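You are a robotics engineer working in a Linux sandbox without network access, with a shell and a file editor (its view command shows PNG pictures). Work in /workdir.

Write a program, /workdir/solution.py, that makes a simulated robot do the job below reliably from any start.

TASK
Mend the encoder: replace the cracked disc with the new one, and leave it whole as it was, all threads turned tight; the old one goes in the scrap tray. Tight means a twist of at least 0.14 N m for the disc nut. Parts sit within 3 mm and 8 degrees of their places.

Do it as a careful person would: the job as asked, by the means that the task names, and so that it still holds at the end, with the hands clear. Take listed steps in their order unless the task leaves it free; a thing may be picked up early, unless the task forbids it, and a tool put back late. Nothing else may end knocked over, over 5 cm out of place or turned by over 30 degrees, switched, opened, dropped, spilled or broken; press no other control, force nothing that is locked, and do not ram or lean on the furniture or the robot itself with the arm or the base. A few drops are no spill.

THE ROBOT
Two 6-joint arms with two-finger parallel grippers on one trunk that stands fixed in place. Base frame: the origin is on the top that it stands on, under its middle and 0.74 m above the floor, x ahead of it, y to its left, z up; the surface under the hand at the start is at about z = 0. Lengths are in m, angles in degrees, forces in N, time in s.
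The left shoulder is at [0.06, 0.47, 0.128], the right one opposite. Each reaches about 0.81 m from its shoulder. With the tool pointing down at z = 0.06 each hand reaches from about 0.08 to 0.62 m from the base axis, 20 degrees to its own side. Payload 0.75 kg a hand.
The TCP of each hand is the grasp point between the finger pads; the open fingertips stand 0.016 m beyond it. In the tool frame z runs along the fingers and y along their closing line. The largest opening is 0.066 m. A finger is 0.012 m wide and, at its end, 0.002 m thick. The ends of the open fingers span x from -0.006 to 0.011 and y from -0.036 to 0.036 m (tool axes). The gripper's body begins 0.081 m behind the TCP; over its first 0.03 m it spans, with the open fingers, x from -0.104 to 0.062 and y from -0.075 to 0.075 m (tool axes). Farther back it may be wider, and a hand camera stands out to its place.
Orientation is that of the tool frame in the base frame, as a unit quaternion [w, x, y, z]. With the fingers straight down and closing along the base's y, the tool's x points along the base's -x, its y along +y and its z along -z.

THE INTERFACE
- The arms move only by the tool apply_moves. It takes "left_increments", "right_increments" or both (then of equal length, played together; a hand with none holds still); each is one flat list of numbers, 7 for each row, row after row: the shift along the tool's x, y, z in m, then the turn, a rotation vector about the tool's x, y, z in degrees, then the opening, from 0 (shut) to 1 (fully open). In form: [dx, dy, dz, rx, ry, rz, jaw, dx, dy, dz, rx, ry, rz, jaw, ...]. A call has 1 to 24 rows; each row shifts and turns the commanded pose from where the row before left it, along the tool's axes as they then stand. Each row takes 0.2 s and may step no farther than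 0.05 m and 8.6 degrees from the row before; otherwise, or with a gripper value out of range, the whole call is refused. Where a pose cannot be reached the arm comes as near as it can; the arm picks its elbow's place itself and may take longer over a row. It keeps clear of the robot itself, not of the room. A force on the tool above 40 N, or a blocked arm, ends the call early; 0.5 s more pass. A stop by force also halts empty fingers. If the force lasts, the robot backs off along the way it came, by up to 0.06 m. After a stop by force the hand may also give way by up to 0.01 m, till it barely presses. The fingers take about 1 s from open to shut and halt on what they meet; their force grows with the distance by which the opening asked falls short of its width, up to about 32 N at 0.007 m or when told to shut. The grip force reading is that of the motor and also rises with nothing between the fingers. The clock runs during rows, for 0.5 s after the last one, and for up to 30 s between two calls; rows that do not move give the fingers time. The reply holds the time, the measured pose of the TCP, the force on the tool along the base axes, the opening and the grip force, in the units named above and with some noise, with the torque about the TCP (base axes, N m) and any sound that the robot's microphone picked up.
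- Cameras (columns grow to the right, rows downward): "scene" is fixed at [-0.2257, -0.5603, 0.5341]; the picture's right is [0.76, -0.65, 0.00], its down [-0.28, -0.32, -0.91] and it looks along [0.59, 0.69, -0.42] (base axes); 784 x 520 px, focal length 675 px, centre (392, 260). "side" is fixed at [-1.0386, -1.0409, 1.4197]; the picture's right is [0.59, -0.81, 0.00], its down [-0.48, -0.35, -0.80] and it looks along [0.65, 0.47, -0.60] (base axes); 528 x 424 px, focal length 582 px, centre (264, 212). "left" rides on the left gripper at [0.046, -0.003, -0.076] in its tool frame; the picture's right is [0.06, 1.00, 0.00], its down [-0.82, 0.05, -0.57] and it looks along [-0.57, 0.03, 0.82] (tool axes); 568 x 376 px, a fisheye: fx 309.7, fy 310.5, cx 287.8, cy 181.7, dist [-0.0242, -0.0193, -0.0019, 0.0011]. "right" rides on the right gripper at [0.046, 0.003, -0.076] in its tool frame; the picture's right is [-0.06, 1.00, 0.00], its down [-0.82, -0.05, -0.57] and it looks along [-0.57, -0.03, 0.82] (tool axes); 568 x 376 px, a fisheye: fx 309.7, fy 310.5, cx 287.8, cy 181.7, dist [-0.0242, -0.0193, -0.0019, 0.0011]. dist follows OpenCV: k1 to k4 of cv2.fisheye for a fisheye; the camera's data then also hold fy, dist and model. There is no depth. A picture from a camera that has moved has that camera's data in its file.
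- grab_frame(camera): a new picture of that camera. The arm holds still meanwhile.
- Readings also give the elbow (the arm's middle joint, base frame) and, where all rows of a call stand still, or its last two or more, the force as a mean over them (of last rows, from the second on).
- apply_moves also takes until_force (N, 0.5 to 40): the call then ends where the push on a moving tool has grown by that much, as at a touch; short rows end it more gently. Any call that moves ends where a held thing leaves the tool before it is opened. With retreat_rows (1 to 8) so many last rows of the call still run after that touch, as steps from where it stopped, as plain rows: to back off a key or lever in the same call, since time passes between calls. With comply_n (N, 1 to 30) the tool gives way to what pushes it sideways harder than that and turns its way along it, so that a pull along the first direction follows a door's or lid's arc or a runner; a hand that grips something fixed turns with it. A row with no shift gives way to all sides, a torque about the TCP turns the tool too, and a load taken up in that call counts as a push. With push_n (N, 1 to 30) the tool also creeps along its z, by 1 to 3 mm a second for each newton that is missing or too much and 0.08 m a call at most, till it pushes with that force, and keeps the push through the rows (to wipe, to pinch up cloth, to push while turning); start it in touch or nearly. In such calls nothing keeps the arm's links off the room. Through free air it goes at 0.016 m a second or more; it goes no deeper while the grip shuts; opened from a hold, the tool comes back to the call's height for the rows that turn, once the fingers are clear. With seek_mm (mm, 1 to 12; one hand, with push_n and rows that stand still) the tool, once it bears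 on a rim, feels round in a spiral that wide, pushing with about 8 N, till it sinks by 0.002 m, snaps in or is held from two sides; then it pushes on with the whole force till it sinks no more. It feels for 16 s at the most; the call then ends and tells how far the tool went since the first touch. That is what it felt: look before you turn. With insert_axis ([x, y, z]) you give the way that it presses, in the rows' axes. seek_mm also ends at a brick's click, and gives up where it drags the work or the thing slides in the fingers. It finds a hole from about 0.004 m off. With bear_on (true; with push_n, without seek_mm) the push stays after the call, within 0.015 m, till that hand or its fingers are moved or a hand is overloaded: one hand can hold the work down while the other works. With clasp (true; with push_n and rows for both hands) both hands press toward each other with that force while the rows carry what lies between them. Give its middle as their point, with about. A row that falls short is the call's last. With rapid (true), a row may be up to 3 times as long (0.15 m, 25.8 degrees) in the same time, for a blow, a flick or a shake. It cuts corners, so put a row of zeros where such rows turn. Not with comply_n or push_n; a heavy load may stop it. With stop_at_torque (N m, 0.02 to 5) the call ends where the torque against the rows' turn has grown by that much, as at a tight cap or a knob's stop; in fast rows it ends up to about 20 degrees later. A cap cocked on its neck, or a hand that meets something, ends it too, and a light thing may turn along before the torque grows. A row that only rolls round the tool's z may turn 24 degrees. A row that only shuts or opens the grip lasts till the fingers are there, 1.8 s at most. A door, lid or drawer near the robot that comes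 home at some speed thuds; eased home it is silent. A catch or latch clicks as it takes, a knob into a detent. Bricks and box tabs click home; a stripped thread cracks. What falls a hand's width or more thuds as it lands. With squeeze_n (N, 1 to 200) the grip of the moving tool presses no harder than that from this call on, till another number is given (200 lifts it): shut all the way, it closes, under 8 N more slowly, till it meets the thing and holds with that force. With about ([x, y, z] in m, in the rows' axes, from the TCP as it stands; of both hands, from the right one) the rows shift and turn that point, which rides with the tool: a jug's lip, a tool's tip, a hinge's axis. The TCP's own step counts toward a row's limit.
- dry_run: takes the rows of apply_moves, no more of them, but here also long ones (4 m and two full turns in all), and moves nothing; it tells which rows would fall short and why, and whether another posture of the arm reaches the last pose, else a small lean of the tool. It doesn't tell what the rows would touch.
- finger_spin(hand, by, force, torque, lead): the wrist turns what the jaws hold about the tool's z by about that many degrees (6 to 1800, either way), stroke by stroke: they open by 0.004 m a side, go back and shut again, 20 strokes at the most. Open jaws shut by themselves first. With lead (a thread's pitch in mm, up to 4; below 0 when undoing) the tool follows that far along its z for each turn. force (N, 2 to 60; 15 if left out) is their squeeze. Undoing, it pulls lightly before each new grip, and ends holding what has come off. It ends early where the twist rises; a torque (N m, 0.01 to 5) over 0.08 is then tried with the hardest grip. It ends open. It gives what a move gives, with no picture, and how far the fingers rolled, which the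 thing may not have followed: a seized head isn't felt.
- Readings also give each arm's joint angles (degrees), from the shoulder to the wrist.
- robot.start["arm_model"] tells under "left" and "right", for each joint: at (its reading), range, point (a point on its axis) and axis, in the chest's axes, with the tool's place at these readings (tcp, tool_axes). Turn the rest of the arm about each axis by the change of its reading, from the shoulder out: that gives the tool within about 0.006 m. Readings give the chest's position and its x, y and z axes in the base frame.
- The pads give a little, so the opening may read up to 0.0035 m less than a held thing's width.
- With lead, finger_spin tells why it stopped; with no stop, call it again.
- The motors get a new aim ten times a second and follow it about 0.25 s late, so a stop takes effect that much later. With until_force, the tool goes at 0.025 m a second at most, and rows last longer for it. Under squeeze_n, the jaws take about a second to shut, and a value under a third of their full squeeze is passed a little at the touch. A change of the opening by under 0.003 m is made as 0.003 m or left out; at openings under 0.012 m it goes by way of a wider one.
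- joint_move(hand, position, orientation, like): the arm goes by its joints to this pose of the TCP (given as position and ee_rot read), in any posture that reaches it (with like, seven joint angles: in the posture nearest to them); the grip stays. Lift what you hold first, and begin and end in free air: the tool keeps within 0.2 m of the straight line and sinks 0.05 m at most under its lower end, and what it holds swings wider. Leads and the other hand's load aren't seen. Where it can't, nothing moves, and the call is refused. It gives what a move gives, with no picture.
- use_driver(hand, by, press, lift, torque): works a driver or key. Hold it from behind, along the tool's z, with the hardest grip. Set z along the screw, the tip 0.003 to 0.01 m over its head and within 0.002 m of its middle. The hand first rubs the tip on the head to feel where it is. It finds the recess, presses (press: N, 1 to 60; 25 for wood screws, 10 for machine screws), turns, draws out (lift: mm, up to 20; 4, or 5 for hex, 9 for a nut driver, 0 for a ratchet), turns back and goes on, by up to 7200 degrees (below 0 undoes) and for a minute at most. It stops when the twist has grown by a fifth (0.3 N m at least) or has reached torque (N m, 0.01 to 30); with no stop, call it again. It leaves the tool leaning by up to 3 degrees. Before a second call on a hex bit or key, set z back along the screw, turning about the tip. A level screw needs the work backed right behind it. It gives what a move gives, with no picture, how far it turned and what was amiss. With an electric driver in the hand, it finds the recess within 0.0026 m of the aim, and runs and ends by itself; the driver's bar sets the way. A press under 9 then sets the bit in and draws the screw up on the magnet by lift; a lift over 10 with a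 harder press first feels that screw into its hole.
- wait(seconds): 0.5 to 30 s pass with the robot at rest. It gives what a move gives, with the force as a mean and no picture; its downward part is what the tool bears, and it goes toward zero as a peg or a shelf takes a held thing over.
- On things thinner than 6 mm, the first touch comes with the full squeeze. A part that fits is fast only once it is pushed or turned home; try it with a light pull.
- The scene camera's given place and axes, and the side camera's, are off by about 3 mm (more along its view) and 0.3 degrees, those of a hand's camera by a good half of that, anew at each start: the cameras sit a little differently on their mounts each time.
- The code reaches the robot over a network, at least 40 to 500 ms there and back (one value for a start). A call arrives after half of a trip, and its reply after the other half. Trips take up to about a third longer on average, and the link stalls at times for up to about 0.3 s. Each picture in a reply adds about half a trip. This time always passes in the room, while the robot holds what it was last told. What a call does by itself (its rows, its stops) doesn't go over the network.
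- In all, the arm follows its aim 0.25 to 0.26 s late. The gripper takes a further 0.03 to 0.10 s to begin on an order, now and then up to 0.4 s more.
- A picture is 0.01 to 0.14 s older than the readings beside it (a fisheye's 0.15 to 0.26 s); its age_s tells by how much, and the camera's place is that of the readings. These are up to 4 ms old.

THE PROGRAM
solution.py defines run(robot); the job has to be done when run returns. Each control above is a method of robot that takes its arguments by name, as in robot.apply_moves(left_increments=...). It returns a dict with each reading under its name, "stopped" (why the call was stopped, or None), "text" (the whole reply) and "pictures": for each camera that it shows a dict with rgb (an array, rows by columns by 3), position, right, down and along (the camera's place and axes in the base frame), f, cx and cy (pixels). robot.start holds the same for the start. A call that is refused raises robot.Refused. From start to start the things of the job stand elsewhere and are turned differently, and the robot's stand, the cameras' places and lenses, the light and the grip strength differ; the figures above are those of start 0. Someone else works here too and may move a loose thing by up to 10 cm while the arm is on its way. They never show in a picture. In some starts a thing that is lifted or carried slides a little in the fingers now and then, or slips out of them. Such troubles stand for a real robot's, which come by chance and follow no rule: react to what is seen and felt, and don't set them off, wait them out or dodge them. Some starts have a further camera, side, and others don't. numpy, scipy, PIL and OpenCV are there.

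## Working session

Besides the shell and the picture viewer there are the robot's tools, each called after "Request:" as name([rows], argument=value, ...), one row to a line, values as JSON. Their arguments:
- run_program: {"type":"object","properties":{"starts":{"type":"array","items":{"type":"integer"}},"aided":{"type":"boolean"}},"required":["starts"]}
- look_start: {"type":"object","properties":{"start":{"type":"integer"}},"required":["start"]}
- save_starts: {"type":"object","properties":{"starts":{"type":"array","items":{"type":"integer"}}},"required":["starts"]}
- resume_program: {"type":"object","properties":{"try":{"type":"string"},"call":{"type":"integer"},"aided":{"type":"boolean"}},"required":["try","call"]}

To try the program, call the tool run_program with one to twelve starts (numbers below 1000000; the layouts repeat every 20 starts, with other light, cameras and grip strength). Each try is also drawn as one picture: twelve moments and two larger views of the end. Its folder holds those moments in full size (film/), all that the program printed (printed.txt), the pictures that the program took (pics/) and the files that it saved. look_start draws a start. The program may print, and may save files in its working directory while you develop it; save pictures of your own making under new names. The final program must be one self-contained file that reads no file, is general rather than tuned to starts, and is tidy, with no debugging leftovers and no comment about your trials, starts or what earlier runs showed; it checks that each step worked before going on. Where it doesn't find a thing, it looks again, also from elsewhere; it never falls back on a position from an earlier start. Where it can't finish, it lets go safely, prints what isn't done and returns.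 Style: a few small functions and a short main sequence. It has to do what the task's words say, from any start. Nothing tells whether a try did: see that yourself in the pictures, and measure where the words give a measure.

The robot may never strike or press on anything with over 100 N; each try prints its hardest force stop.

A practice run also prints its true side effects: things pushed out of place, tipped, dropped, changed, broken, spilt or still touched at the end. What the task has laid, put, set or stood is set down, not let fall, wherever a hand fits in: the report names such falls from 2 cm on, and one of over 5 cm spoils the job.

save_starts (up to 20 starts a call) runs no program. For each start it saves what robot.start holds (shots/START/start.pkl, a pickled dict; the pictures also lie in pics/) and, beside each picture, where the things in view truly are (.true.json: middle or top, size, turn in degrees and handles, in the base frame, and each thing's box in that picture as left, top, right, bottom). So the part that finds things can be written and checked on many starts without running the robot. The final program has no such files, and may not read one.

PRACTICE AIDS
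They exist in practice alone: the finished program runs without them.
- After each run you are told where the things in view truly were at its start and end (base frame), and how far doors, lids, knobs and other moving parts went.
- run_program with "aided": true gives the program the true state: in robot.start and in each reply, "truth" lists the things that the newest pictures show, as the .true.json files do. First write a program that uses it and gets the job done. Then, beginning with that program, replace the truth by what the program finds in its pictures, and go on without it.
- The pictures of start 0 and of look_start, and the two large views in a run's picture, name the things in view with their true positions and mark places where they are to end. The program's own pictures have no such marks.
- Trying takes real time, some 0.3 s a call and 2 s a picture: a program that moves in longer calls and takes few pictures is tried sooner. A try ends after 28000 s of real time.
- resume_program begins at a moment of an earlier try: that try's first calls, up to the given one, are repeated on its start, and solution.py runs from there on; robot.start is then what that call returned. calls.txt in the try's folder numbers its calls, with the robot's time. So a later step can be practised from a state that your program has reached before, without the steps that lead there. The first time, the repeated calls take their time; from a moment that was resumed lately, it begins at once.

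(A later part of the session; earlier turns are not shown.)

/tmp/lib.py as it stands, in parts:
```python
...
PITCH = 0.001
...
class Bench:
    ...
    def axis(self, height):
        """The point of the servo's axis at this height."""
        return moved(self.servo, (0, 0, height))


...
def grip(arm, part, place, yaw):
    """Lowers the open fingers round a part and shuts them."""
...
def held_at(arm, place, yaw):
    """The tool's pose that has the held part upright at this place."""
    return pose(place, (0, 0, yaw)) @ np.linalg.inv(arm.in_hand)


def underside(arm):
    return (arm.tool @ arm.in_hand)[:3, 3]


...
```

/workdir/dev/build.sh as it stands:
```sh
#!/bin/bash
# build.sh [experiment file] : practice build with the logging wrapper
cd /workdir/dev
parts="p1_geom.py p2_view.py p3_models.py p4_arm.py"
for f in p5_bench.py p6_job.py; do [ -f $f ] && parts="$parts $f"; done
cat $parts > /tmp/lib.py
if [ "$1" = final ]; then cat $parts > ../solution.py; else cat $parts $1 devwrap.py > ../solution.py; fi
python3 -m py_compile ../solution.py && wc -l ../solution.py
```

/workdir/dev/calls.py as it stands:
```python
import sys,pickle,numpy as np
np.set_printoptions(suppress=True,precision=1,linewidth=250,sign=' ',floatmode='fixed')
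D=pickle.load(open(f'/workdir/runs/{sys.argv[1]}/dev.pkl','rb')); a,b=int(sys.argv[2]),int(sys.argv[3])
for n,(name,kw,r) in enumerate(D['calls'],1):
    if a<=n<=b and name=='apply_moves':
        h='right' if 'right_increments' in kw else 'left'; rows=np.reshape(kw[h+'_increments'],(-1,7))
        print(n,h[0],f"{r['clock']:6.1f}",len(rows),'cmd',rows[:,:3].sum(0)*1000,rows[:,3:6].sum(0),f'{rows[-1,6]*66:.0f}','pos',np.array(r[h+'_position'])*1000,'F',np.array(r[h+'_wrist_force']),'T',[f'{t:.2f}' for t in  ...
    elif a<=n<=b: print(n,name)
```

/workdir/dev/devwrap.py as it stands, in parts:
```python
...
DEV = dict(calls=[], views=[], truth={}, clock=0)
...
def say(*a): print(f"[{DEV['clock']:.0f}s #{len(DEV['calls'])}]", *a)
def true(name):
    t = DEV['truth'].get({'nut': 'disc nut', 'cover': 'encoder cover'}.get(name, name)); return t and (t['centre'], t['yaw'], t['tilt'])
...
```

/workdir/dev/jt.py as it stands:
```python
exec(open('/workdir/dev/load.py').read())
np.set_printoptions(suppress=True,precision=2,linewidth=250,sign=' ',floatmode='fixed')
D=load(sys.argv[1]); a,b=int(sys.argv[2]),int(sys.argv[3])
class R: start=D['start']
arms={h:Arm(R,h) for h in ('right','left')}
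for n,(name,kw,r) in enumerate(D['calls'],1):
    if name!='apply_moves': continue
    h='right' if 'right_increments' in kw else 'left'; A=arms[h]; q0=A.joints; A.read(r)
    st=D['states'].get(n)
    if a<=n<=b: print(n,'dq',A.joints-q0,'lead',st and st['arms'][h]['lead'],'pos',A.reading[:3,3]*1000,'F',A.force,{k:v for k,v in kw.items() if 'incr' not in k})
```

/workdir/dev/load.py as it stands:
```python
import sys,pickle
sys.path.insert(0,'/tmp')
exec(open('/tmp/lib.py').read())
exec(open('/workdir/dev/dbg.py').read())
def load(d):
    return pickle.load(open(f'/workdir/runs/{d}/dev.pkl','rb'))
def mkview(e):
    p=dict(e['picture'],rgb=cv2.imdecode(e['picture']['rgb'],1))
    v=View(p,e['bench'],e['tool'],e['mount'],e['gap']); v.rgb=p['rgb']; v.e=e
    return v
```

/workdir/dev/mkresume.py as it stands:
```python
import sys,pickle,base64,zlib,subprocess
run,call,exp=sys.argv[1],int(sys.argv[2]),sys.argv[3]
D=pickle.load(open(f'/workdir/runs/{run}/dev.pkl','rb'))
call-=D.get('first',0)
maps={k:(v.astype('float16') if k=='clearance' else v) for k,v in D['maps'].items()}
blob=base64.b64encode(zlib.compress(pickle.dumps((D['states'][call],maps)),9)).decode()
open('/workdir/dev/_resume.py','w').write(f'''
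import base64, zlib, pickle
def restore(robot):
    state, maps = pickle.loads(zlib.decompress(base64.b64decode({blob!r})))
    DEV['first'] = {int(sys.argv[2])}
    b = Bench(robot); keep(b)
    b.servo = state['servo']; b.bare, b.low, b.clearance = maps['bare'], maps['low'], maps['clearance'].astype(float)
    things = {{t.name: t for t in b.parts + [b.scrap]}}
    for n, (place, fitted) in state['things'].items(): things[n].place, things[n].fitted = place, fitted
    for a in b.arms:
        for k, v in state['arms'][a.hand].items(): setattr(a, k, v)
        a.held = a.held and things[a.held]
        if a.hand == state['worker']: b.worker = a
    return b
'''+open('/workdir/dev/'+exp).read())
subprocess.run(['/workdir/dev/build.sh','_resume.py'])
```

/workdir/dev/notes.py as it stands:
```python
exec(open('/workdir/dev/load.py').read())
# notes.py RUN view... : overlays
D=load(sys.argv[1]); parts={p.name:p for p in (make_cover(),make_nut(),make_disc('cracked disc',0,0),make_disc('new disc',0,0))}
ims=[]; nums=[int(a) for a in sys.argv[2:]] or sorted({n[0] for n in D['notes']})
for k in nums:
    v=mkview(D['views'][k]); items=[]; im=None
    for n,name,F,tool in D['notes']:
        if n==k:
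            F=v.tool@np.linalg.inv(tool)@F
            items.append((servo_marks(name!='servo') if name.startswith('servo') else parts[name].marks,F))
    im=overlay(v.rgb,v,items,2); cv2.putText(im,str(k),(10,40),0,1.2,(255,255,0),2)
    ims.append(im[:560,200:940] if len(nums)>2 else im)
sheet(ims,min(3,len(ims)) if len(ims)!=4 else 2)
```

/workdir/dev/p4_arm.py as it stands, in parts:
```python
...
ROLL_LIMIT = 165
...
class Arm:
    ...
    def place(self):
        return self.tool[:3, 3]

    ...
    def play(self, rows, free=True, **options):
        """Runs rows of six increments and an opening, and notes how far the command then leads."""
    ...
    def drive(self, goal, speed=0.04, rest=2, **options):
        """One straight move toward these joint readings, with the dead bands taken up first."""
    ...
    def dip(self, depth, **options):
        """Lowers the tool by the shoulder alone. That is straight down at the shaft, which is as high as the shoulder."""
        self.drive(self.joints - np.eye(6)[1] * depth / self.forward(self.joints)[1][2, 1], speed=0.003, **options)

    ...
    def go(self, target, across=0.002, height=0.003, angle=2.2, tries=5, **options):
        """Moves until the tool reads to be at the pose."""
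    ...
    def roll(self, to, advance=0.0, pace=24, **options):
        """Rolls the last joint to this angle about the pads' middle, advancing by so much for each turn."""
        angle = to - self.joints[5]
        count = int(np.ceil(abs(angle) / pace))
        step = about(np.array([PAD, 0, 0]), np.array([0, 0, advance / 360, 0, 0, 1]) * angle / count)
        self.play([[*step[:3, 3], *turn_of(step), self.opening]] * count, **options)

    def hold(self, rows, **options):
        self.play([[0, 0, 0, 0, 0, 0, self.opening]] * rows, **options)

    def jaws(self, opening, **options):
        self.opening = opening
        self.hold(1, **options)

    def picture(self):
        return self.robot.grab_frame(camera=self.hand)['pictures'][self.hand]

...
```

```bash
cd /workdir/dev; head -14 ../runs/020_start0/printed.txt; python3 jt.py 020_start0 16 34; python3 notes.py 020_start0 1 2 3 4
```

```text
[285s #2] side [0.37 1.16 2.  ] 0.7 [ 0.09 -0.01  0.36  0.04 -0.18  0.05]
[287s #3] side [-0.82 -0.63 -2.42] 0.4 [ 0.09  0.04 -0.17 -0.1   0.18 -0.05]
[288s #4] side [-0.3  -1.49 -0.93] 0.6 [-0.09  0.01 -0.36  0.06  0.02 -0.03]
[289s #5] side [-0.27  0.9  -0.57] 0.5 [-0.09 -0.02 -0.25  0.05 -0.13  0.04]
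[291s #6] side [ 1.31  1.22 -0.84] 0.5 [ 0.    0.06 -0.36 -0.    0.18  0.18]
[292s #7] side [-0.32 -1.81 -0.11] 0.5 [ 0.09 -0.05 -0.14 -0.05 -0.18  0.18]
[294s #8] side [ 0.17 -0.2   0.27] 0.4 [ 0.09  0.04 -0.14 -0.05 -0.18  0.11]
[295s #9] side [-1.63  0.13  0.26] 0.3 [-0.09  0.01 -0.15  0.06  0.02  0.04]
[296s #10] side [-0.95  0.33  0.26] 0.3 [-0.09 -0.   -0.15  0.06 -0.03  0.04]
[298s #11] side [-0.21  0.82  0.57] 0.3 [-0.09  0.   -0.09  0.    0.08  0.07]
[299s #12] side [0.53 1.01 0.34] 0.6 [-0.09 -0.02 -0.11  0.05  0.14 -0.02]
[300s #13] side [0.97 0.23 0.55] 0.9 [ 0.09  0.05 -0.15 -0.05  0.05 -0.16]
[302s #14] side [0.01 0.94 0.12] 1.0 [-0.09 -0.   -0.23  0.05  0.18 -0.18]
[303s #15] side [ 0.56 -0.63  0.58] 0.6 [ 0.03  0.02 -0.17  0.    0.04 -0.04]
16 dq [ 0.06 -0.03  1.37 -0.11 -1.39  0.04] lead [ 0.09  0.03  0.24  0.10 -0.18 -0.08] pos [280.10 -68.30 157.30] F [ 2.60  4.60  1.90] {}
17 dq [ 0.14 -0.03  0.29  0.16 -0.83 -0.31] lead [ 0.09  0.03 -0.05 -0.06  0.18  0.18] pos [279.40 -66.00 156.00] F [ 2.30  4.40  1.40] {}
20 dq [ 0.10  0.29  0.03 -0.06  0.04  0.00] lead [-0.01  1.08 -0.08 -0.00  0.14  0.18] pos [278.80 -65.80 153.50] F [-0.80 -1.00  1.70] {}
21 dq [-0.06  0.19  0.23 -0.11 -0.22  0.09] lead [ 0.05  1.18 -0.31  0.11  0.36  0.09] pos [279.50 -66.30 150.80] F [ 1.80  2.20  7.10] {}
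22 dq [-0.00 -0.00  0.00  0.00 -0.00 -0.11] lead [ 0.05  1.38 -0.31  0.11  0.36  0.20] pos [279.50 -66.30 150.80] F [-0.60 -3.80  3.20] {}
23 dq [ 0.05  0.15 -0.22 -0.10  0.29  0.16] lead [ 0.00  1.23 -0.09  0.21  0.08  0.04] pos [279.50 -66.30 150.80] F [-2.00 -5.40  3.00] {}
24 dq [ 0.00  0.00 -0.00  0.00  0.00  0.00] lead [ 0.00  1.37 -0.09  0.21  0.08  0.04] pos [279.50 -66.30 150.80] F [-1.70 -3.90  7.00] {}
26 dq [  0.08  -0.23   0.41   0.01  -0.13 101.85] lead [ 0.05  1.00  0.25  0.10 -0.16  0.18] pos [278.20 -67.30 150.50] F [  1.00   2.90  13.40] {'stop_at_torque': 0.1}
28 dq [-0.06 -0.14  0.20  0.16 -0.25  0.50] lead [ 0.11 -1.11  0.04 -0.06  0.09 -0.32] pos [278.10 -67.30 150.50] F [ 5.30  9.10  0.00] {}
29 dq [ 0.07 -0.12  0.20 -0.20 -0.23  0.11] lead [ 0.04 -1.13 -0.15  0.14  0.33 -0.43] pos [278.20 -67.40 150.50] F [ 4.60  8.70 -0.50] {}
30 dq [ 0.01 -0.01  0.01 -0.00 -0.00  0.01] lead [ 0.02 -1.24 -0.17  0.14  0.33 -0.44] pos [278.10 -67.40 150.50] F [ 3.20  6.80 -5.40] {}
```

View /tmp/a.png

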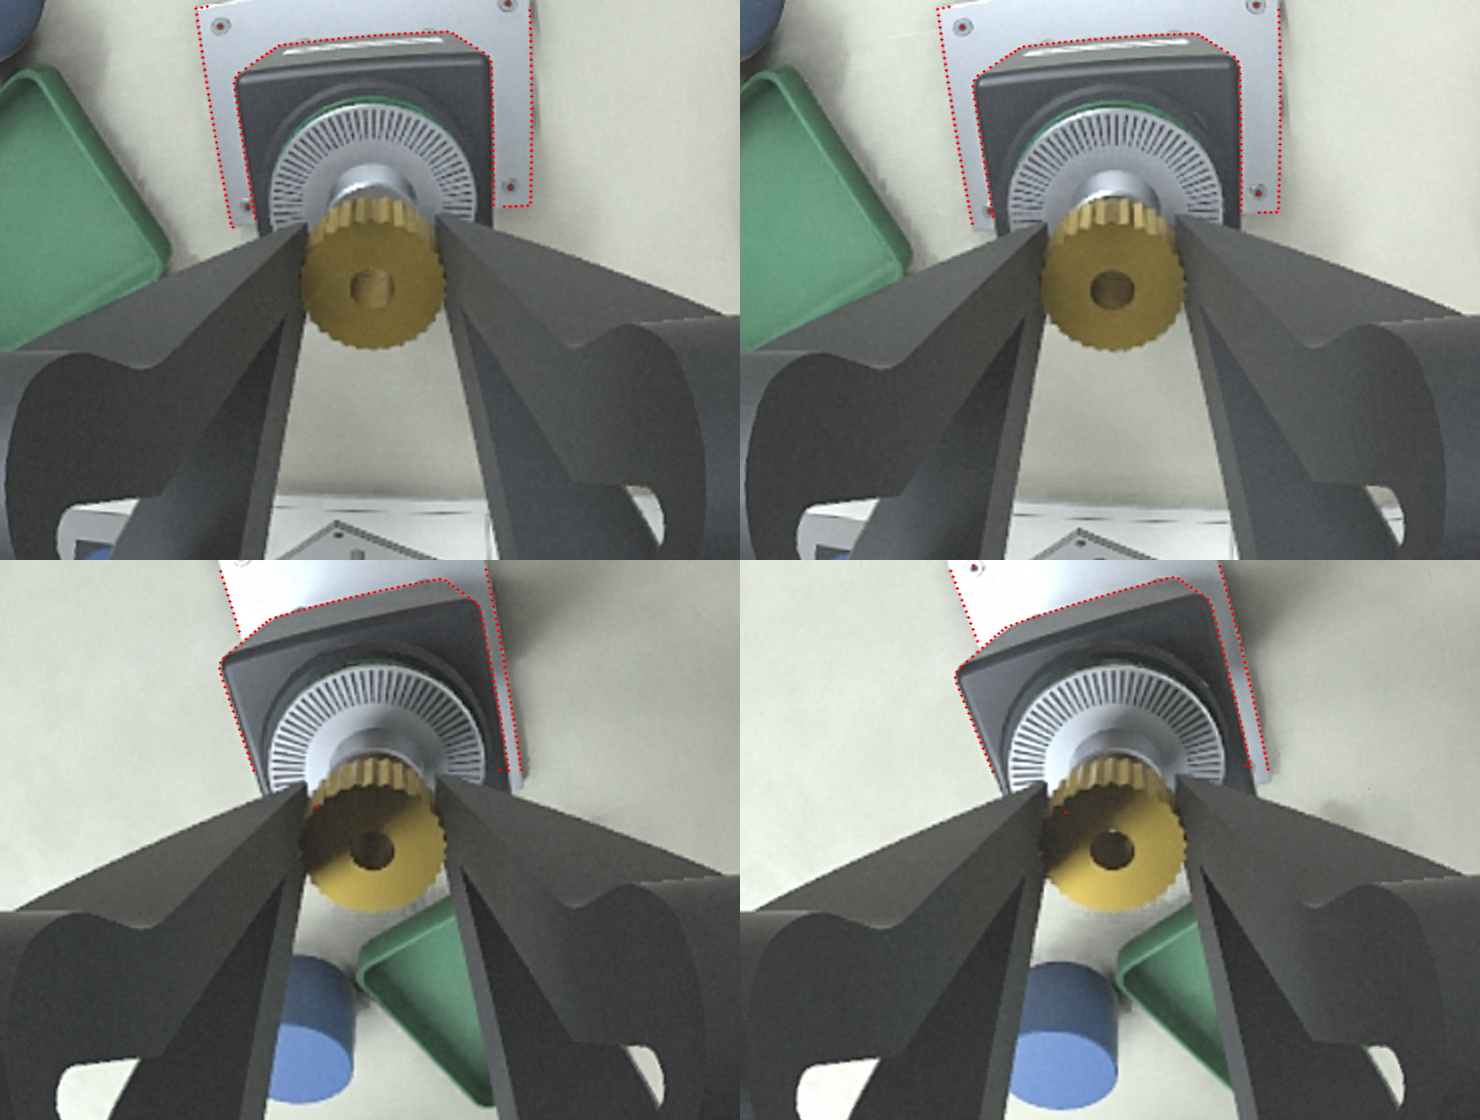

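```bash
cd /workdir/dev; cat > e17.py <<'E'
def run(robot):
    b = restore(robot); arm = b.worker; nut=b.nut
    def rep(tag): say(tag, (underside(arm)-b.axis(0))*1000, 'F',arm.force, 'T %.2f'%arm.twist, 'gap %.1f'%(arm.gap*1000), 'q6 %.1f'%arm.joints[5], (arm.stopped or '')[:60], true('nut'))
    z=arm.place[2]
    arm.dip(-0.006,free=False); rep('pull')
    if arm.place[2]>z+0.003: arm.dip(0.008); rep('down')
    height=0.132
    for k in range(8):
        arm.drive(arm.joints); rep('relax')
        arm.held=None; arm.jaws(nut.width+0.01); rep('open'); arm.roll(-ROLL_LIMIT); rep('back')
        grip(arm, nut, b.axis(height), arm.yaw)
        start=arm.joints[5]
        arm.roll(ROLL_LIMIT, PITCH, stop_at_torque=0.08); rep('stroke')
        height -= (arm.joints[5]-start)/360*PITCH
        if arm.stopped: break
    arm.hold(3); rep('rest')
    arm.picture(); say(DEV['truth']['disc nut'])
E
python3 mkresume.py 020_start0 202 e17.py; tail -7 ../runs/020_start0/calls.txt
```

```text
1075 ../solution.py
200 313.2 s grab_frame
201 314.9 s apply_moves
202 315.0 s grab_frame
203 316.4 s apply_moves
204 317.8 s apply_moves
205 319.2 s apply_moves
206 319.2 s grab_frame
```

Request:
resume_program(try="020_start0", call=202, aided=true)

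```text
start 0: the program ran to its end; ended at 400 s after 44 calls; force stops 0; side effects: en nut is still touched; picture: runs/021_start0/film.png
truly, at the start (base frame, m): new disc middle [0.305, -0.232, 0.011], turned -68.0 degrees; encoder cover middle [0.275, -0.07, 0.123], turned -90.0 degrees; scrap top [0.285, 0.16, 0.004], turned -90.0 degrees; spares tray middle [0.305, -0.232, 0.01], turned -68.0 degrees; scrap tray middle [0.285, 0.16, 0.01], turned -90.0 degrees; leaflet middle [0.575, -0.102, 0.133], turned -97.0 degrees
truly, at the end (base frame, m): new disc middle [0.275, -0.07, 0.12], turned -69.0 degrees; disc nut middle [0.275, -0.07, 0.134], turned -92.0 degrees; encoder cover middle [0.202, -0.22, 0.023], turned -90.0 degrees; cracked disc middle [0.396, 0.0, 0.007], turned -57.0 degrees; scrap top [0.285, 0.16, 0.004], turned -90.0 degrees; spares tray middle [0.305, -0.232, 0.01], turned -68.0 degrees; scrap tray middle [0.285, 0.16, 0.01], turned -90.0 degrees; leaflet middle [0.575, -0.102, 0.133], turned -97.0 degrees
30.05] F [ 3.9  6.4 10.3] T -0.03 gap 20.3 q6 164.6  ([0.275, -0.07, 0.137], 63.0, 0)
[348s #18] open [ -0.93  -0.07 130.07] F [ 0.6 -0.1  0.7] T -0.01 gap 30.4 q6 164.7  ([0.275, -0.07, 0.137], 63.0, 0)
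[351s #19] back [ -0.28  -0.19 129.83] F [2.  1.1 2.9] T -0.02 gap 30.4 q6 -163.5  ([0.275, -0.07, 0.137], 67.0, 0)
[352s #20] grip nut gap 20.7 [ 2.26  0.08 19.26]
[358s #21] stroke [ -0.05   0.81 128.35] F [4.8 8.1 9.1] T -0.04 gap 20.3 q6 163.8  ([0.275, -0.07, 0.136], 94.0, 0)
[359s #22] relax [  0.03   0.89 128.37] F [4.3 8.7 8.2] T -0.02 gap 20.3 q6 164.4  ([0.275, -0.07, 0.136], 94.0, 0)
[360s #23] open [ -1.1    0.79 128.12] F [-0.4  0.9  0. ] T -0.01 gap 30.4 q6 164.3  ([0.275, -0.07, 0.136], 94.0, 0)
[363s #24] back [ -1.38   0.08 126.8 ] F [1.6 4.3 2.2] T 0.01 gap 30.4 q6 -163.8  ([0.275, -0.07, 0.136], 95.0, 0)
[367s #27] grip nut gap 20.7 [ 1.3  -0.73 21.13]
[371s #28] stroke [ -0.09  -0.28 128.47] F [-1.5 -0.6  4.4] T -0.06 gap 20.3 q6 163.8  ([0.275, -0.07, 0.136], 125.0, 0)
[372s #29] relax [ -0.01  -0.23 128.36] F [ 0.   0.6 10.8] T -0.06 gap 20.3 q6 164.6  ([0.275, -0.07, 0.136], 124.0, 0)
[373s #30] open [  0.61   1.44 128.42] F [0.3 0.4 1.7] T -0.03 gap 30.4 q6 164.7  ([0.275, -0.07, 0.136], 124.0, 0)
[376s #31] back [  1.71   2.27 128.4 ] F [2.9 3.8 2.7] T -0.03 gap 30.4 q6 -163.8  ([0.275, -0.07, 0.136], 124.0, 0)
[382s #35] grip nut gap 20.7 [ 1.94 -0.26 19.13]
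[386s #36] stroke [ -0.09   0.04 128.41] F [1.3 3.  5.1] T -0.04 gap 20.3 q6 164.1  ([0.275, -0.07, 0.135], 154.0, 0)
[388s #37] relax [ -0.12   0.   128.48] F [-1.8 -4.4 -0.3] T 0.00 gap 20.3 q6 165.1  ([0.275, -0.07, 0.135], 153.0, 0)
[389s #38] open [ -0.22   0.29 128.57] F [-1.  -2.3 -1.4] T -0.01 gap 30.4 q6 165.1  ([0.275, -0.07, 0.135], 153.0, 0)
[392s #39] back [  0.59   2.77 129.13] F [1.  2.8 0.5] T -0.00 gap 30.4 q6 -164.0  ([0.275, -0.07, 0.135], 153.0, 0)
[394s #41] grip nut gap 20.3 [ 0.58  0.14 20.29]
[399s #42]   # 42 stopped in row 12 (right hand): the torque grew by the amount asked; the commanded pose is now the measured one
[399s #42] stroke [  2.29   0.18 127.14] F [0.3 3.5 1. ] T 0.27 gap 20.7 q6 77.4 stopped in row 12 (right hand): the torque grew by the amoun ([0.275, -0.07, 0.134], -93.0, 0)
[400s #43] rest [  2.3    0.28 127.14] F [1.1 3.2 1.8] T 0.18 gap 20.3 q6 76.6  ([0.275, -0.07, 0.134], -92.0, 0)
[400s #44] {'name': 'disc nut', 'centre': [0.275, -0.07, 0.134], 'size': [0.022, 0.022, 0.014], 'yaw': -92.0, 'tilt': 0, 'foot_top_z': [0.127, 0.141]}
```

```bash
cd /workdir/dev; cut -c1-200 ../runs/021_start0/printed.txt; python3 calls.py 021_start0 1 44 | cut -c1-170
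```

```text
[317s #1] pull [  0.18   0.84 133.  ] F [ 6.1 11.4 -4.2] T -0.02 gap 20.3 q6 165.1  ([0.275, -0.07, 0.139], 2.0, 0)
[318s #2] relax [  0.18   0.84 133.  ] F [3.2 6.6 2.2] T 0.00 gap 20.3 q6 165.3  ([0.275, -0.07, 0.139], 2.0, 0)
[319s #3] open [ -0.53   0.66 133.02] F [0.4 0.2 0. ] T -0.01 gap 30.4 q6 165.3  ([0.275, -0.07, 0.139], 2.0, 0)
[322s #4] back [ -1.28   2.15 134.32] F [1.  3.4 1.1] T 0.03 gap 30.4 q6 -164.2  ([0.275, -0.07, 0.139], 2.0, 0)
[327s #8] grip nut gap 20.3 [ 1.82 -0.44 19.99]
[332s #9] stroke [ -0.06   0.66 131.43] F [-1.5 -1.8  4.4] T -0.03 gap 20.3 q6 164.0  ([0.275, -0.07, 0.138], 33.0, 0)
[333s #10] relax [ -0.05   0.78 131.44] F [ 0.9  0.9 10.2] T -0.04 gap 20.3 q6 164.6  ([0.275, -0.07, 0.138], 32.0, 0)
[334s #11] open [  0.63   1.94 131.03] F [-0.2 -1.1  1.3] T 0.01 gap 30.4 q6 164.5  ([0.275, -0.07, 0.138], 32.0, 0)
[337s #12] back [  2.2    2.63 131.15] F [1.6 2.8 1.6] T 0.01 gap 30.4 q6 -163.7  ([0.275, -0.07, 0.138], 32.0, 0)
[341s #15] grip nut gap 20.3 [ 1.94  0.31 19.61]
[346s #16] stroke [ -0.17   0.18 130.16] F [2.3 5.6 4.5] T -0.03 gap 20.3 q6 164.0  ([0.275, -0.07, 0.137], 63.0, 0)
[347s #17] relax [ -0.18   0.23 130.05] F [ 3.9  6.4 10.3] T -0.03 gap 20.3 q6 164.6  ([0.275, -0.07, 0.137], 63.0, 0)
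[348s #18] open [ -0.93  -0.07 130.07] F [ 0.6 -0.1  0.7] T -0.01 gap 30.4 q6 164.7  ([0.275, -0.07, 0.137], 63.0, 0)
[351s #19] back [ -0.28  -0.19 129.83] F [2.  1.1 2.9] T -0.02 gap 30.4 q6 -163.5  ([0.275, -0.07, 0.137], 67.0, 0)
[352s #20] grip nut gap 20.7 [ 2.26  0.08 19.26]
[358s #21] stroke [ -0.05   0.81 128.35] F [4.8 8.1 9.1] T -0.04 gap 20.3 q6 163.8  ([0.275, -0.07, 0.136], 94.0, 0)
[359s #22] relax [  0.03   0.89 128.37] F [4.3 8.7 8.2] T -0.02 gap 20.3 q6 164.4  ([0.275, -0.07, 0.136], 94.0, 0)
[360s #23] open [ -1.1    0.79 128.12] F [-0.4  0.9  0. ] T -0.01 gap 30.4 q6 164.3  ([0.275, -0.07, 0.136], 94.0, 0)
[363s #24] back [ -1.38   0.08 126.8 ] F [1.6 4.3 2.2] T 0.01 gap 30.4 q6 -163.8  ([0.275, -0.07, 0.136], 95.0, 0)
[367s #27] grip nut gap 20.7 [ 1.3  -0.73 21.13]
[371s #28] stroke [ -0.09  -0.28 128.47] F [-1.5 -0.6  4.4] T -0.06 gap 20.3 q6 163.8  ([0.275, -0.07, 0.136], 125.0, 0)
[372s #29] relax [ -0.01  -0.23 128.36] F [ 0.   0.6 10.8] T -0.06 gap 20.3 q6 164.6  ([0.275, -0.07, 0.136], 124.0, 0)
[373s #30] open [  0.61   1.44 128.42] F [0.3 0.4 1.7] T -0.03 gap 30.4 q6 164.7  ([0.275, -0.07, 0.136], 124.0, 0)
[376s #31] back [  1.71   2.27 128.4 ] F [2.9 3.8 2.7] T -0.03 gap 30.4 q6 -163.8  ([0.275, -0.07, 0.136], 124.0, 0)
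[382s #35] grip nut gap 20.7 [ 1.94 -0.26 19.13]
[386s #36] stroke [ -0.09   0.04 128.41] F [1.3 3.  5.1] T -0.04 gap 20.3 q6 164.1  ([0.275, -0.07, 0.135], 154.0, 0)
[388s #37] relax [ -0.12   0.   128.48] F [-1.8 -4.4 -0.3] T 0.00 gap 20.3 q6 165.1  ([0.275, -0.07, 0.135], 153.0, 0)
[389s #38] open [ -0.22   0.29 128.57] F [-1.  -2.3 -1.4] T -0.01 gap 30.4 q6 165.1  ([0.275, -0.07, 0.135], 153.0, 0)
[392s #39] back [  0.59   2.77 129.13] F [1.  2.8 0.5] T -0.00 gap 30.4 q6 -164.0  ([0.275, -0.07, 0.135], 153.0, 0)
[394s #41] grip nut gap 20.3 [ 0.58  0.14 20.29]
[399s #42]   # 42 stopped in row 12 (right hand): the torque grew by the amount asked; the commanded pose is now the measured one
[399s #42] stroke [  2.29   0.18 127.14] F [0.3 3.5 1. ] T 0.27 gap 20.7 q6 77.4 stopped in row 12 (right hand): the torque grew by the amoun ([0.275, -0.07, 0.134], -93.0, 0)
[400s #43] rest [  2.3    0.28 127.14] F [1.1 3.2 1.8] T 0.18 gap 20.3 q6 76.6  ([0.275, -0.07, 0.134], -92.0, 0)
[400s #44] {'name': 'disc nut', 'centre': [0.275, -0.07, 0.134], 'size': [0.022, 0.022, 0.014], 'yaw': -92.0, 'tilt': 0, 'foot_top_z': [0.127, 0.141]}
1 r  316.6 5 cmd [ -1.7   0.9 -21.8] [-0.7  2.6  0.2] 0 pos [278.1 -67.4 150.5] F [ 6.1 11.4 -4.2] T 0.01 gap 20.3 q6 165.2 {} 
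2 r  318.0 4 cmd [ 0.6 -0.6 11.5] [ 0.4 -1.4 -0.1] 0 pos [278.1 -67.4 150.5] F [ 3.2  6.6  2.2] T -0.01 gap 20.3 q6 165.2 {} 
3 r  318.9 1 cmd [ 0.0  0.0  0.0] [ 0.0  0.0  0.0] 31 pos [277.4 -67.6 150.5] F [ 0.4  0.2  0.0] T 0.02 gap 30.4 q6 165.2 {} 
4 r  322.3 14 cmd [ 1.8  8.4  0.0] [   0.0    0.0 -330.3] 31 pos [276.2 -65.9 151.8] F [ 1.0  3.4  1.1] T -0.03 gap 30.4 q6 -164.2 {} 
5 r  323.7 4 cmd [-3.3  2.7  3.4] [-0.3 -0.9  0.2] 31 pos [275.7 -69.2 148.3] F [ 1.3  4.1  1.8] T 0.00 gap 30.4 q6 -164.9 {} 
6 r  325.1 4 cmd [ 3.5  0.3 -3.7] [ 0.2  0.7  0.2] 31 pos [277.1 -69.7 149.8] F [-3.1 -5.3 -3.4] T -0.01 gap 30.4 q6 -165.0 {} 
7 r  326.4 4 cmd [ 1.4 -1.8 -1.0] [ 0.2  0.6 -0.2] 31 pos [277.4 -68.8 150.6] F [-0.6 -3.9 -0.5] T 0.03 gap 30.4 q6 -165.0 {} 
8 r  327.4 1 cmd [ 0.0  0.0  0.0] [ 0.0  0.0  0.0] 0 pos [276.9 -67.8 150.8] F [-1.1 -2.1 -0.6] T -0.01 gap 20.3 q6 -165.0 {'squeeze_n': 200} 
9 r  331.6 14 cmd [ 1.8 -8.4  0.9] [   0.0    0.0  330.0] 0 pos [278.0 -68.2 150.0] F [-1.5 -1.8  4.4] T 0.03 gap 20.3 q6 164.1 {'stop_at_torque': 0.08} 
10 r  333.0 4 cmd [ 0.2 -0.1  3.4] [ 0.1 -0.4 -0.0] 0 pos [277.9 -68.2 150.0] F [  0.9   0.9  10.2] T 0.02 gap 20.3 q6 164.7 {} 
11 r  333.9 1 cmd [ 0.0  0.0  0.0] [ 0.0  0.0  0.0] 31 pos [278.5 -67.1 149.6] F [-0.2 -1.1  1.3] T -0.02 gap 30.4 q6 164.7 {} 
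12 r  337.3 14 cmd [ 1.7  8.4  0.0] [   0.0    0.0 -329.5] 31 pos [279.0 -66.0 149.8] F [ 1.6  2.8  1.6] T -0.01 gap 30.4 q6 -163.7 {} 
13 r  338.7 4 cmd [-3.0  0.1 -1.8] [-0.2 -0.6 -0.1] 31 pos [278.1 -67.4 149.6] F [ 2.0  4.4  2.4] T 0.02 gap 30.4 q6 -164.5 {} 
14 r  340.0 4 cmd [-1.3 -0.1 -0.1] [-0.1 -0.3 -0.1] 31 pos [276.8 -68.4 149.3] F [ 2.2  4.0  0.5] T -0.02 gap 30.4 q6 -164.5 {} 
15 r  341.0 1 cmd [ 0.0  0.0  0.0] [ 0.0  0.0  0.0] 0 pos [276.4 -68.4 149.3] F [ 3.0  5.6  0.4] T -0.01 gap 20.3 q6 -164.5 {'squeeze_n': 200} 
16 r  345.6 14 cmd [ 1.7 -8.4  0.9] [   0.0    0.0  329.7] 0 pos [277.9 -68.7 148.4] F [ 2.3  5.6  4.5] T 0.04 gap 20.3 q6 164.0 {'stop_at_torque': 0.08} 
17 r  347.0 4 cmd [ 0.2 -0.1  2.8] [ 0.1 -0.3 -0.0] 0 pos [277.8 -68.7 148.3] F [  3.9   6.4  10.3] T 0.02 gap 20.3 q6 164.6 {} 
18 r  347.9 1 cmd [ 0.0  0.0  0.0] [ 0.0  0.0  0.0] 31 pos [277.1 -69.0 148.3] F [ 0.6 -0.1  0.7] T 0.02 gap 30.4 q6 164.6 {} 
19 r  351.3 14 cmd [ 1.7  8.4  0.0] [   0.0    0.0 -329.7] 31 pos [276.8 -68.6 148.1] F [ 2.0  1.1  2.9] T 0.01 gap 30.4 q6 -163.6 {} 
20 r  352.5 1 cmd [ 0.0  0.0  0.0] [ 0.0  0.0  0.0] 0 pos [276.5 -68.3 147.3] F [ 2.9  5.3  6.1] T -0.07 gap 20.7 q6 -164.3 {'squeeze_n': 200} 
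21 r  357.5 14 cmd [ 1.7 -8.4  0.9] [   0.0    0.0  329.3] 0 pos [277.9 -68.4 146.3] F [ 4.8  8.1  9.1] T 0.03 gap 20.3 q6 163.8 {'stop_at_torque': 0.08} 
22 r  358.9 4 cmd [ 0.0 -0.0  0.3] [ 0.0 -0.0 -0.0] 0 pos [277.9 -68.4 146.3] F [ 4.3  8.7  8.2] T 0.01 gap 20.3 q6 164.3 {} 
23 r  359.8 1 cmd [ 0.0  0.0  0.0] [ 0.0  0.0  0.0] 31 pos [276.9 -68.5 146.0] F [-0.4  0.9  0.0] T 0.02 gap 30.4 q6 164.3 {} 
24 r  363.2 14 cmd [ 1.7  8.4  0.0] [   0.0    0.0 -329.3] 31 pos [275.5 -68.7 144.7] F [ 1.6  4.3  2.2] T -0.02 gap 30.4 q6 -163.8 {} 
25 r  364.6 4 cmd [ 1.4  1.4 -3.9] [ 0.1  0.3  0.2] 31 pos [275.8 -70.5 144.3] F [-2.5 -3.6 -2.2] T -0.01 gap 30.4 q6 -164.5 {} 
26 r  366.0 4 cmd [ 2.4 -1.3 -2.9] [-0.3  0.7  0.3] 31 pos [278.0 -68.3 149.1] F [-1.9 -4.0 -1.8] T 0.01 gap 30.4 q6 -164.2 {} 
27 r  366.9 1 cmd [ 0.0  0.0  0.0] [ 0.0  0.0  0.0] 0 pos [277.0 -67.5 149.3] F [-4.0 -6.4  0.1] T 0.04 gap 20.7 q6 -164.2 {'squeeze_n': 200} 
28 r  370.7 14 cmd [ 1.7 -8.4  0.9] [   0.0    0.0  329.2] 0 pos [278.1 -68.3 148.3] F [-1.5 -0.6  4.4] T 0.07 gap 20.3 q6 163.9 {'stop_at_torque': 0.08} 
29 r  372.1 4 cmd [ 0.2 -0.1  2.4] [ 0.1 -0.3 -0.0] 0 pos [278.1 -68.3 148.2] F [  0.0   0.6  10.8] T 0.04 gap 20.3 q6 164.6 {} 
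30 r  373.1 1 cmd [ 0.0  0.0  0.0] [ 0.0  0.0  0.0] 31 pos [278.6 -66.7 148.3] F [ 0.3  0.4  1.7] T 0.02 gap 30.4 q6 164.8 {} 
31 r  376.4 14 cmd [ 1.7  8.4  0.0] [   0.0    0.0 -329.7] 31 pos [279.0 -65.6 148.3] F [ 2.9  3.8  2.7] T 0.02 gap 30.4 q6 -163.8 {} 
32 r  377.8 4 cmd [-3.0  0.5 -5.7] [ 0.8  2.4 -0.0] 31 pos [277.5 -66.9 143.4] F [ 5.3  9.5  1.4] T -0.01 gap 30.4 q6 -164.6 {} 
33 r  379.2 4 cmd [ 1.3 -0.1  1.2] [-0.3 -1.0  0.1] 31 pos [277.2 -68.9 143.7] F [-2.5 -1.4 -3.6] T -0.01 gap 30.4 q6 -164.7 {} 
34 r  380.6 4 cmd [ 0.2 -0.2 -2.7] [-0.0 -0.0 -0.0] 31 pos [277.0 -69.0 146.1] F [-1.9 -3.3 -3.5] T -0.01 gap 30.4 q6 -164.7 {} 
35 r  381.6 1 cmd [ 0.0  0.0  0.0] [ 0.0  0.0  0.0] 0 pos [276.1 -68.7 146.6] F [-0.8 -2.6 -3.4] T 0.02 gap 20.7 q6 -164.7 {'squeeze_n': 200} 
36 r  386.1 14 cmd [ 1.7 -8.4  0.9] [   0.0    0.0  329.8] 0 pos [277.8 -69.0 146.2] F [ 1.3  3.0  5.1] T 0.02 gap 20.3 q6 164.2 {'stop_at_torque': 0.08} 
37 r  387.5 4 cmd [ 0.2 -0.2  3.3] [ 0.1 -0.4 -0.0] 0 pos [277.7 -69.0 146.3] F [-1.8 -4.4 -0.3] T 0.00 gap 20.3 q6 165.1 {} 
38 r  388.7 1 cmd [ 0.0  0.0  0.0] [ 0.0  0.0  0.0] 31 pos [277.6 -68.7 146.4] F [-1.0 -2.3 -1.4] T 0.00 gap 30.4 q6 165.1 {} 
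39 r  392.0 14 cmd [ 1.8  8.4  0.0] [   0.0    0.0 -330.1] 31 pos [277.3 -65.9 147.0] F [ 1.0  2.8  0.5] T 0.01 gap 30.4 q6 -164.0 {} 
40 r  393.4 4 cmd [-1.9  1.4  0.1] [-0.2 -0.6  0.1] 31 pos [277.6 -67.5 146.4] F [ 2.8  5.2  1.5] T 0.02 gap 30.4 q6 -164.8 {} 
41 r  394.4 1 cmd [ 0.0  0.0  0.0] [ 0.0  0.0  0.0] 0 pos [276.5 -68.1 146.5] F [ 1.5  3.7  0.1] T 0.01 gap 20.3 q6 -164.8 {'squeeze_n': 200} 
42 r  398.6 14 cmd [ 1.8 -8.4  0.9] [   0.0    0.0  329.8] 0 pos [280.8 -67.0 146.2] F [ 0.3  3.5  1.0] T -0.28 gap 20.7 q6 77.4 {'stop_at_torque': 0.08} stopped in row 1
43 r  399.7 3 cmd [ 0.0  0.0  0.0] [ 0.0  0.0  0.0] 0 pos [280.8 -66.9 146.2] F [ 1.1  3.2  1.8] T -0.18 gap 20.3 q6 76.5 {} 
44 grab_frame
```

```bash
cd /workdir/dev; cat > e18.py <<'E'
def run(robot):
    b = restore(robot); arm = b.worker; nut=b.nut
    def rep(tag): say(tag, 'T %.2f'%arm.twist, 'gap %.1f'%(arm.gap*1000), 'q6 %.1f'%arm.joints[5], (arm.stopped or '')[:60], true('nut'))
    def turn(a,n=2,**k): arm.play([[0,0,0,0,0,a/n,0]]*n,**k); rep('turn %d'%a)
    for k in range(9): turn(-6)
    turn(-30,4)
    turn(24,6)
    for k in range(30): turn(4)
    for k in range(6): turn(20,4)
E
python3 mkresume.py 021_start0 246 e18.py; tail -3 ../runs/021_start0/calls.txt
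```

```text
1067 ../solution.py
244 398.6 s apply_moves
245 399.7 s apply_moves
246 399.8 s grab_frame
```

Request:
resume_program(try="021_start0", call=246, aided=true)

```text
start 0: the program ran to its end; ended at 447 s after 47 calls; force stops 0; side effects: en nut is still touched; picture: runs/022_start0/film.png
truly, at the start (base frame, m): new disc middle [0.305, -0.232, 0.011], turned -68.0 degrees; encoder cover middle [0.275, -0.07, 0.123], turned -90.0 degrees; scrap top [0.285, 0.16, 0.004], turned -90.0 degrees; spares tray middle [0.305, -0.232, 0.01], turned -68.0 degrees; scrap tray middle [0.285, 0.16, 0.01], turned -90.0 degrees; leaflet middle [0.575, -0.102, 0.133], turned -97.0 degrees
truly, at the end (base frame, m): new disc middle [0.275, -0.07, 0.12], turned -70.0 degrees; disc nut middle [0.275, -0.07, 0.134], turned -100.0 degrees; encoder cover middle [0.202, -0.22, 0.023], turned -90.0 degrees; cracked disc middle [0.396, 0.0, 0.007], turned -57.0 degrees; scrap top [0.285, 0.16, 0.004], turned -90.0 degrees; spares tray middle [0.305, -0.232, 0.01], turned -68.0 degrees; scrap tray middle [0.285, 0.16, 0.01], turned -90.0 degrees; leaflet middle [0.575, -0.102, 0.133], turned -97.0 degrees
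.02 gap 20.3 q6 35.5  ([0.275, -0.07, 0.134], -50.0, 0)
[418s #17] turn 4 T -0.04 gap 20.3 q6 39.2  ([0.275, -0.07, 0.134], -54.0, 0)
[419s #18] turn 4 T -0.00 gap 20.3 q6 43.1  ([0.275, -0.07, 0.134], -58.0, 0)
[420s #19] turn 4 T -0.04 gap 20.3 q6 47.3  ([0.275, -0.07, 0.134], -62.0, 0)
[421s #20] turn 4 T -0.05 gap 20.3 q6 51.2  ([0.275, -0.07, 0.134], -66.0, 0)
[422s #21] turn 4 T -0.08 gap 20.3 q6 55.0  ([0.275, -0.07, 0.134], -70.0, 0)
[423s #22] turn 4 T -0.12 gap 20.3 q6 58.9  ([0.275, -0.07, 0.134], -74.0, 0)
[424s #23] turn 4 T -0.11 gap 20.3 q6 62.8  ([0.275, -0.07, 0.134], -78.0, 0)
[425s #24] turn 4 T -0.14 gap 20.3 q6 66.7  ([0.275, -0.07, 0.134], -81.0, 0)
[426s #25] turn 4 T -0.22 gap 20.3 q6 70.8  ([0.275, -0.07, 0.134], -85.0, 0)
[427s #26] turn 4 T -0.24 gap 20.3 q6 74.5  ([0.275, -0.07, 0.134], -87.0, 0)
[428s #27] turn 4 T -0.25 gap 20.3 q6 78.6  ([0.275, -0.07, 0.134], -90.0, 0)
[428s #28] turn 4 T -0.30 gap 20.7 q6 82.4  ([0.275, -0.07, 0.134], -93.0, 0)
[430s #29] turn 4 T -0.33 gap 20.7 q6 86.4  ([0.275, -0.07, 0.134], -95.0, 0)
[430s #30] turn 4 T -0.32 gap 20.7 q6 90.2  ([0.275, -0.07, 0.134], -97.0, 0)
[431s #31] turn 4 T -0.30 gap 20.7 q6 94.4  ([0.275, -0.07, 0.134], -97.0, 0)
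[432s #32] turn 4 T -0.18 gap 21.1 q6 98.6  ([0.275, -0.07, 0.134], -97.0, 0)
[433s #33] turn 4 T -0.19 gap 20.7 q6 102.6  ([0.275, -0.07, 0.134], -97.0, 0)
[434s #34] turn 4 T -0.13 gap 20.7 q6 106.9  ([0.275, -0.07, 0.134], -98.0, 0)
[436s #35] turn 4 T -0.14 gap 20.7 q6 110.9  ([0.275, -0.07, 0.134], -98.0, 0)
[436s #36] turn 4 T -0.21 gap 20.3 q6 114.5  ([0.275, -0.07, 0.134], -98.0, 0)
[438s #37] turn 4 T -0.31 gap 20.7 q6 118.3  ([0.275, -0.07, 0.134], -98.0, 0)
[438s #38] turn 4 T -0.27 gap 20.7 q6 122.5  ([0.275, -0.07, 0.134], -98.0, 0)
[440s #39] turn 4 T -0.26 gap 20.7 q6 126.6  ([0.275, -0.07, 0.134], -99.0, 0)
[440s #40] turn 4 T -0.20 gap 21.1 q6 130.5  ([0.275, -0.07, 0.134], -99.0, 0)
[442s #41] turn 4 T -0.17 gap 20.7 q6 134.6  ([0.275, -0.07, 0.134], -99.0, 0)
[443s #42] turn 20 T -0.34 gap 20.7 q6 153.8  ([0.275, -0.07, 0.134], -99.0, 0)
[444s #43] turn 20 T -0.34 gap 20.3 q6 173.7  ([0.275, -0.07, 0.134], -100.0, 0)
[445s #44] turn 20 T -0.30 gap 19.9 q6 174.2  ([0.275, -0.07, 0.134], -100.0, 0)
[446s #45] turn 20 T -0.17 gap 19.9 q6 174.4  ([0.275, -0.07, 0.134], -100.0, 0)
[446s #46] turn 20 T -0.19 gap 19.9 q6 174.5  ([0.275, -0.07, 0.134], -100.0, 0)
[447s #47] turn 20 T -0.17 gap 19.9 q6 174.5  ([0.275, -0.07, 0.134], -100.0, 0)
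```

```bash
cd /workdir/dev; cut -c1-200 ../runs/022_start0/printed.txt
```

```text
[401s #1] turn -6 T 0.18 gap 20.3 q6 70.9  ([0.275, -0.07, 0.134], -87.0, 0)
[402s #2] turn -6 T 0.13 gap 20.3 q6 64.5  ([0.275, -0.07, 0.134], -80.0, 0)
[403s #3] turn -6 T 0.10 gap 20.3 q6 58.2  ([0.275, -0.07, 0.134], -74.0, 0)
[404s #4] turn -6 T 0.08 gap 20.3 q6 52.3  ([0.275, -0.07, 0.134], -68.0, 0)
[405s #5] turn -6 T 0.07 gap 20.3 q6 46.3  ([0.275, -0.07, 0.134], -62.0, 0)
[406s #6] turn -6 T 0.09 gap 20.3 q6 40.3  ([0.275, -0.07, 0.134], -56.0, 0)
[407s #7] turn -6 T 0.06 gap 20.3 q6 34.2  ([0.275, -0.07, 0.134], -50.0, 0)
[408s #8] turn -6 T 0.10 gap 20.3 q6 28.1  ([0.275, -0.07, 0.134], -44.0, 0)
[409s #9] turn -6 T 0.03 gap 20.3 q6 22.1  ([0.275, -0.07, 0.134], -38.0, 0)
[410s #10] turn -30 T 0.02 gap 20.3 q6 -7.8  ([0.275, -0.07, 0.134], -8.0, 0)
[412s #11] turn 24 T -0.02 gap 20.3 q6 15.2  ([0.275, -0.07, 0.134], -30.0, 0)
[413s #12] turn 4 T 0.01 gap 20.3 q6 19.4  ([0.275, -0.07, 0.134], -35.0, 0)
[414s #13] turn 4 T -0.01 gap 20.3 q6 23.2  ([0.275, -0.07, 0.134], -38.0, 0)
[415s #14] turn 4 T -0.01 gap 20.3 q6 27.4  ([0.275, -0.07, 0.134], -42.0, 0)
[416s #15] turn 4 T -0.06 gap 20.3 q6 31.0  ([0.275, -0.07, 0.134], -46.0, 0)
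[417s #16] turn 4 T -0.02 gap 20.3 q6 35.5  ([0.275, -0.07, 0.134], -50.0, 0)
[418s #17] turn 4 T -0.04 gap 20.3 q6 39.2  ([0.275, -0.07, 0.134], -54.0, 0)
[419s #18] turn 4 T -0.00 gap 20.3 q6 43.1  ([0.275, -0.07, 0.134], -58.0, 0)
[420s #19] turn 4 T -0.04 gap 20.3 q6 47.3  ([0.275, -0.07, 0.134], -62.0, 0)
[421s #20] turn 4 T -0.05 gap 20.3 q6 51.2  ([0.275, -0.07, 0.134], -66.0, 0)
[422s #21] turn 4 T -0.08 gap 20.3 q6 55.0  ([0.275, -0.07, 0.134], -70.0, 0)
[423s #22] turn 4 T -0.12 gap 20.3 q6 58.9  ([0.275, -0.07, 0.134], -74.0, 0)
[424s #23] turn 4 T -0.11 gap 20.3 q6 62.8  ([0.275, -0.07, 0.134], -78.0, 0)
[425s #24] turn 4 T -0.14 gap 20.3 q6 66.7  ([0.275, -0.07, 0.134], -81.0, 0)
[426s #25] turn 4 T -0.22 gap 20.3 q6 70.8  ([0.275, -0.07, 0.134], -85.0, 0)
[427s #26] turn 4 T -0.24 gap 20.3 q6 74.5  ([0.275, -0.07, 0.134], -87.0, 0)
[428s #27] turn 4 T -0.25 gap 20.3 q6 78.6  ([0.275, -0.07, 0.134], -90.0, 0)
[428s #28] turn 4 T -0.30 gap 20.7 q6 82.4  ([0.275, -0.07, 0.134], -93.0, 0)
[430s #29] turn 4 T -0.33 gap 20.7 q6 86.4  ([0.275, -0.07, 0.134], -95.0, 0)
[430s #30] turn 4 T -0.32 gap 20.7 q6 90.2  ([0.275, -0.07, 0.134], -97.0, 0)
[431s #31] turn 4 T -0.30 gap 20.7 q6 94.4  ([0.275, -0.07, 0.134], -97.0, 0)
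[432s #32] turn 4 T -0.18 gap 21.1 q6 98.6  ([0.275, -0.07, 0.134], -97.0, 0)
[433s #33] turn 4 T -0.19 gap 20.7 q6 102.6  ([0.275, -0.07, 0.134], -97.0, 0)
[434s #34] turn 4 T -0.13 gap 20.7 q6 106.9  ([0.275, -0.07, 0.134], -98.0, 0)
[436s #35] turn 4 T -0.14 gap 20.7 q6 110.9  ([0.275, -0.07, 0.134], -98.0, 0)
[436s #36] turn 4 T -0.21 gap 20.3 q6 114.5  ([0.275, -0.07, 0.134], -98.0, 0)
[438s #37] turn 4 T -0.31 gap 20.7 q6 118.3  ([0.275, -0.07, 0.134], -98.0, 0)
[438s #38] turn 4 T -0.27 gap 20.7 q6 122.5  ([0.275, -0.07, 0.134], -98.0, 0)
[440s #39] turn 4 T -0.26 gap 20.7 q6 126.6  ([0.275, -0.07, 0.134], -99.0, 0)
[440s #40] turn 4 T -0.20 gap 21.1 q6 130.5  ([0.275, -0.07, 0.134], -99.0, 0)
[442s #41] turn 4 T -0.17 gap 20.7 q6 134.6  ([0.275, -0.07, 0.134], -99.0, 0)
[443s #42] turn 20 T -0.34 gap 20.7 q6 153.8  ([0.275, -0.07, 0.134], -99.0, 0)
[444s #43] turn 20 T -0.34 gap 20.3 q6 173.7  ([0.275, -0.07, 0.134], -100.0, 0)
[445s #44] turn 20 T -0.30 gap 19.9 q6 174.2  ([0.275, -0.07, 0.134], -100.0, 0)
[446s #45] turn 20 T -0.17 gap 19.9 q6 174.4  ([0.275, -0.07, 0.134], -100.0, 0)
[446s #46] turn 20 T -0.19 gap 19.9 q6 174.5  ([0.275, -0.07, 0.134], -100.0, 0)
[447s #47] turn 20 T -0.17 gap 19.9 q6 174.5  ([0.275, -0.07, 0.134], -100.0, 0)
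```

```bash
cd /workdir/dev; cat > e19.py <<'E'
def run(robot):
    b = restore(robot); arm = b.worker; nut=b.nut
    def rep(tag): say(tag, (underside(arm)-b.axis(0))*1000, 'F',arm.force, 'gap %.1f'%(arm.gap*1000), true('nut'))
    T=lambda h,d=(0,0): held_at(arm,b.axis(h)+[*d,0],0)
    for d in [(.0016,0),(0,-.002),(-.002,0),(0,.0024),(.002,.002)]:
        arm.go(T(0.140,d),across=.0005,tries=8); rep(f'--- {d}')
        for k in range(3): arm.dip(0.004,free=False); rep('dip')
        arm.dip(-0.007,free=False); rep('up')
E
python3 mkresume.py 020_start0 194 e19.py
```

```text
1066 ../solution.py
```

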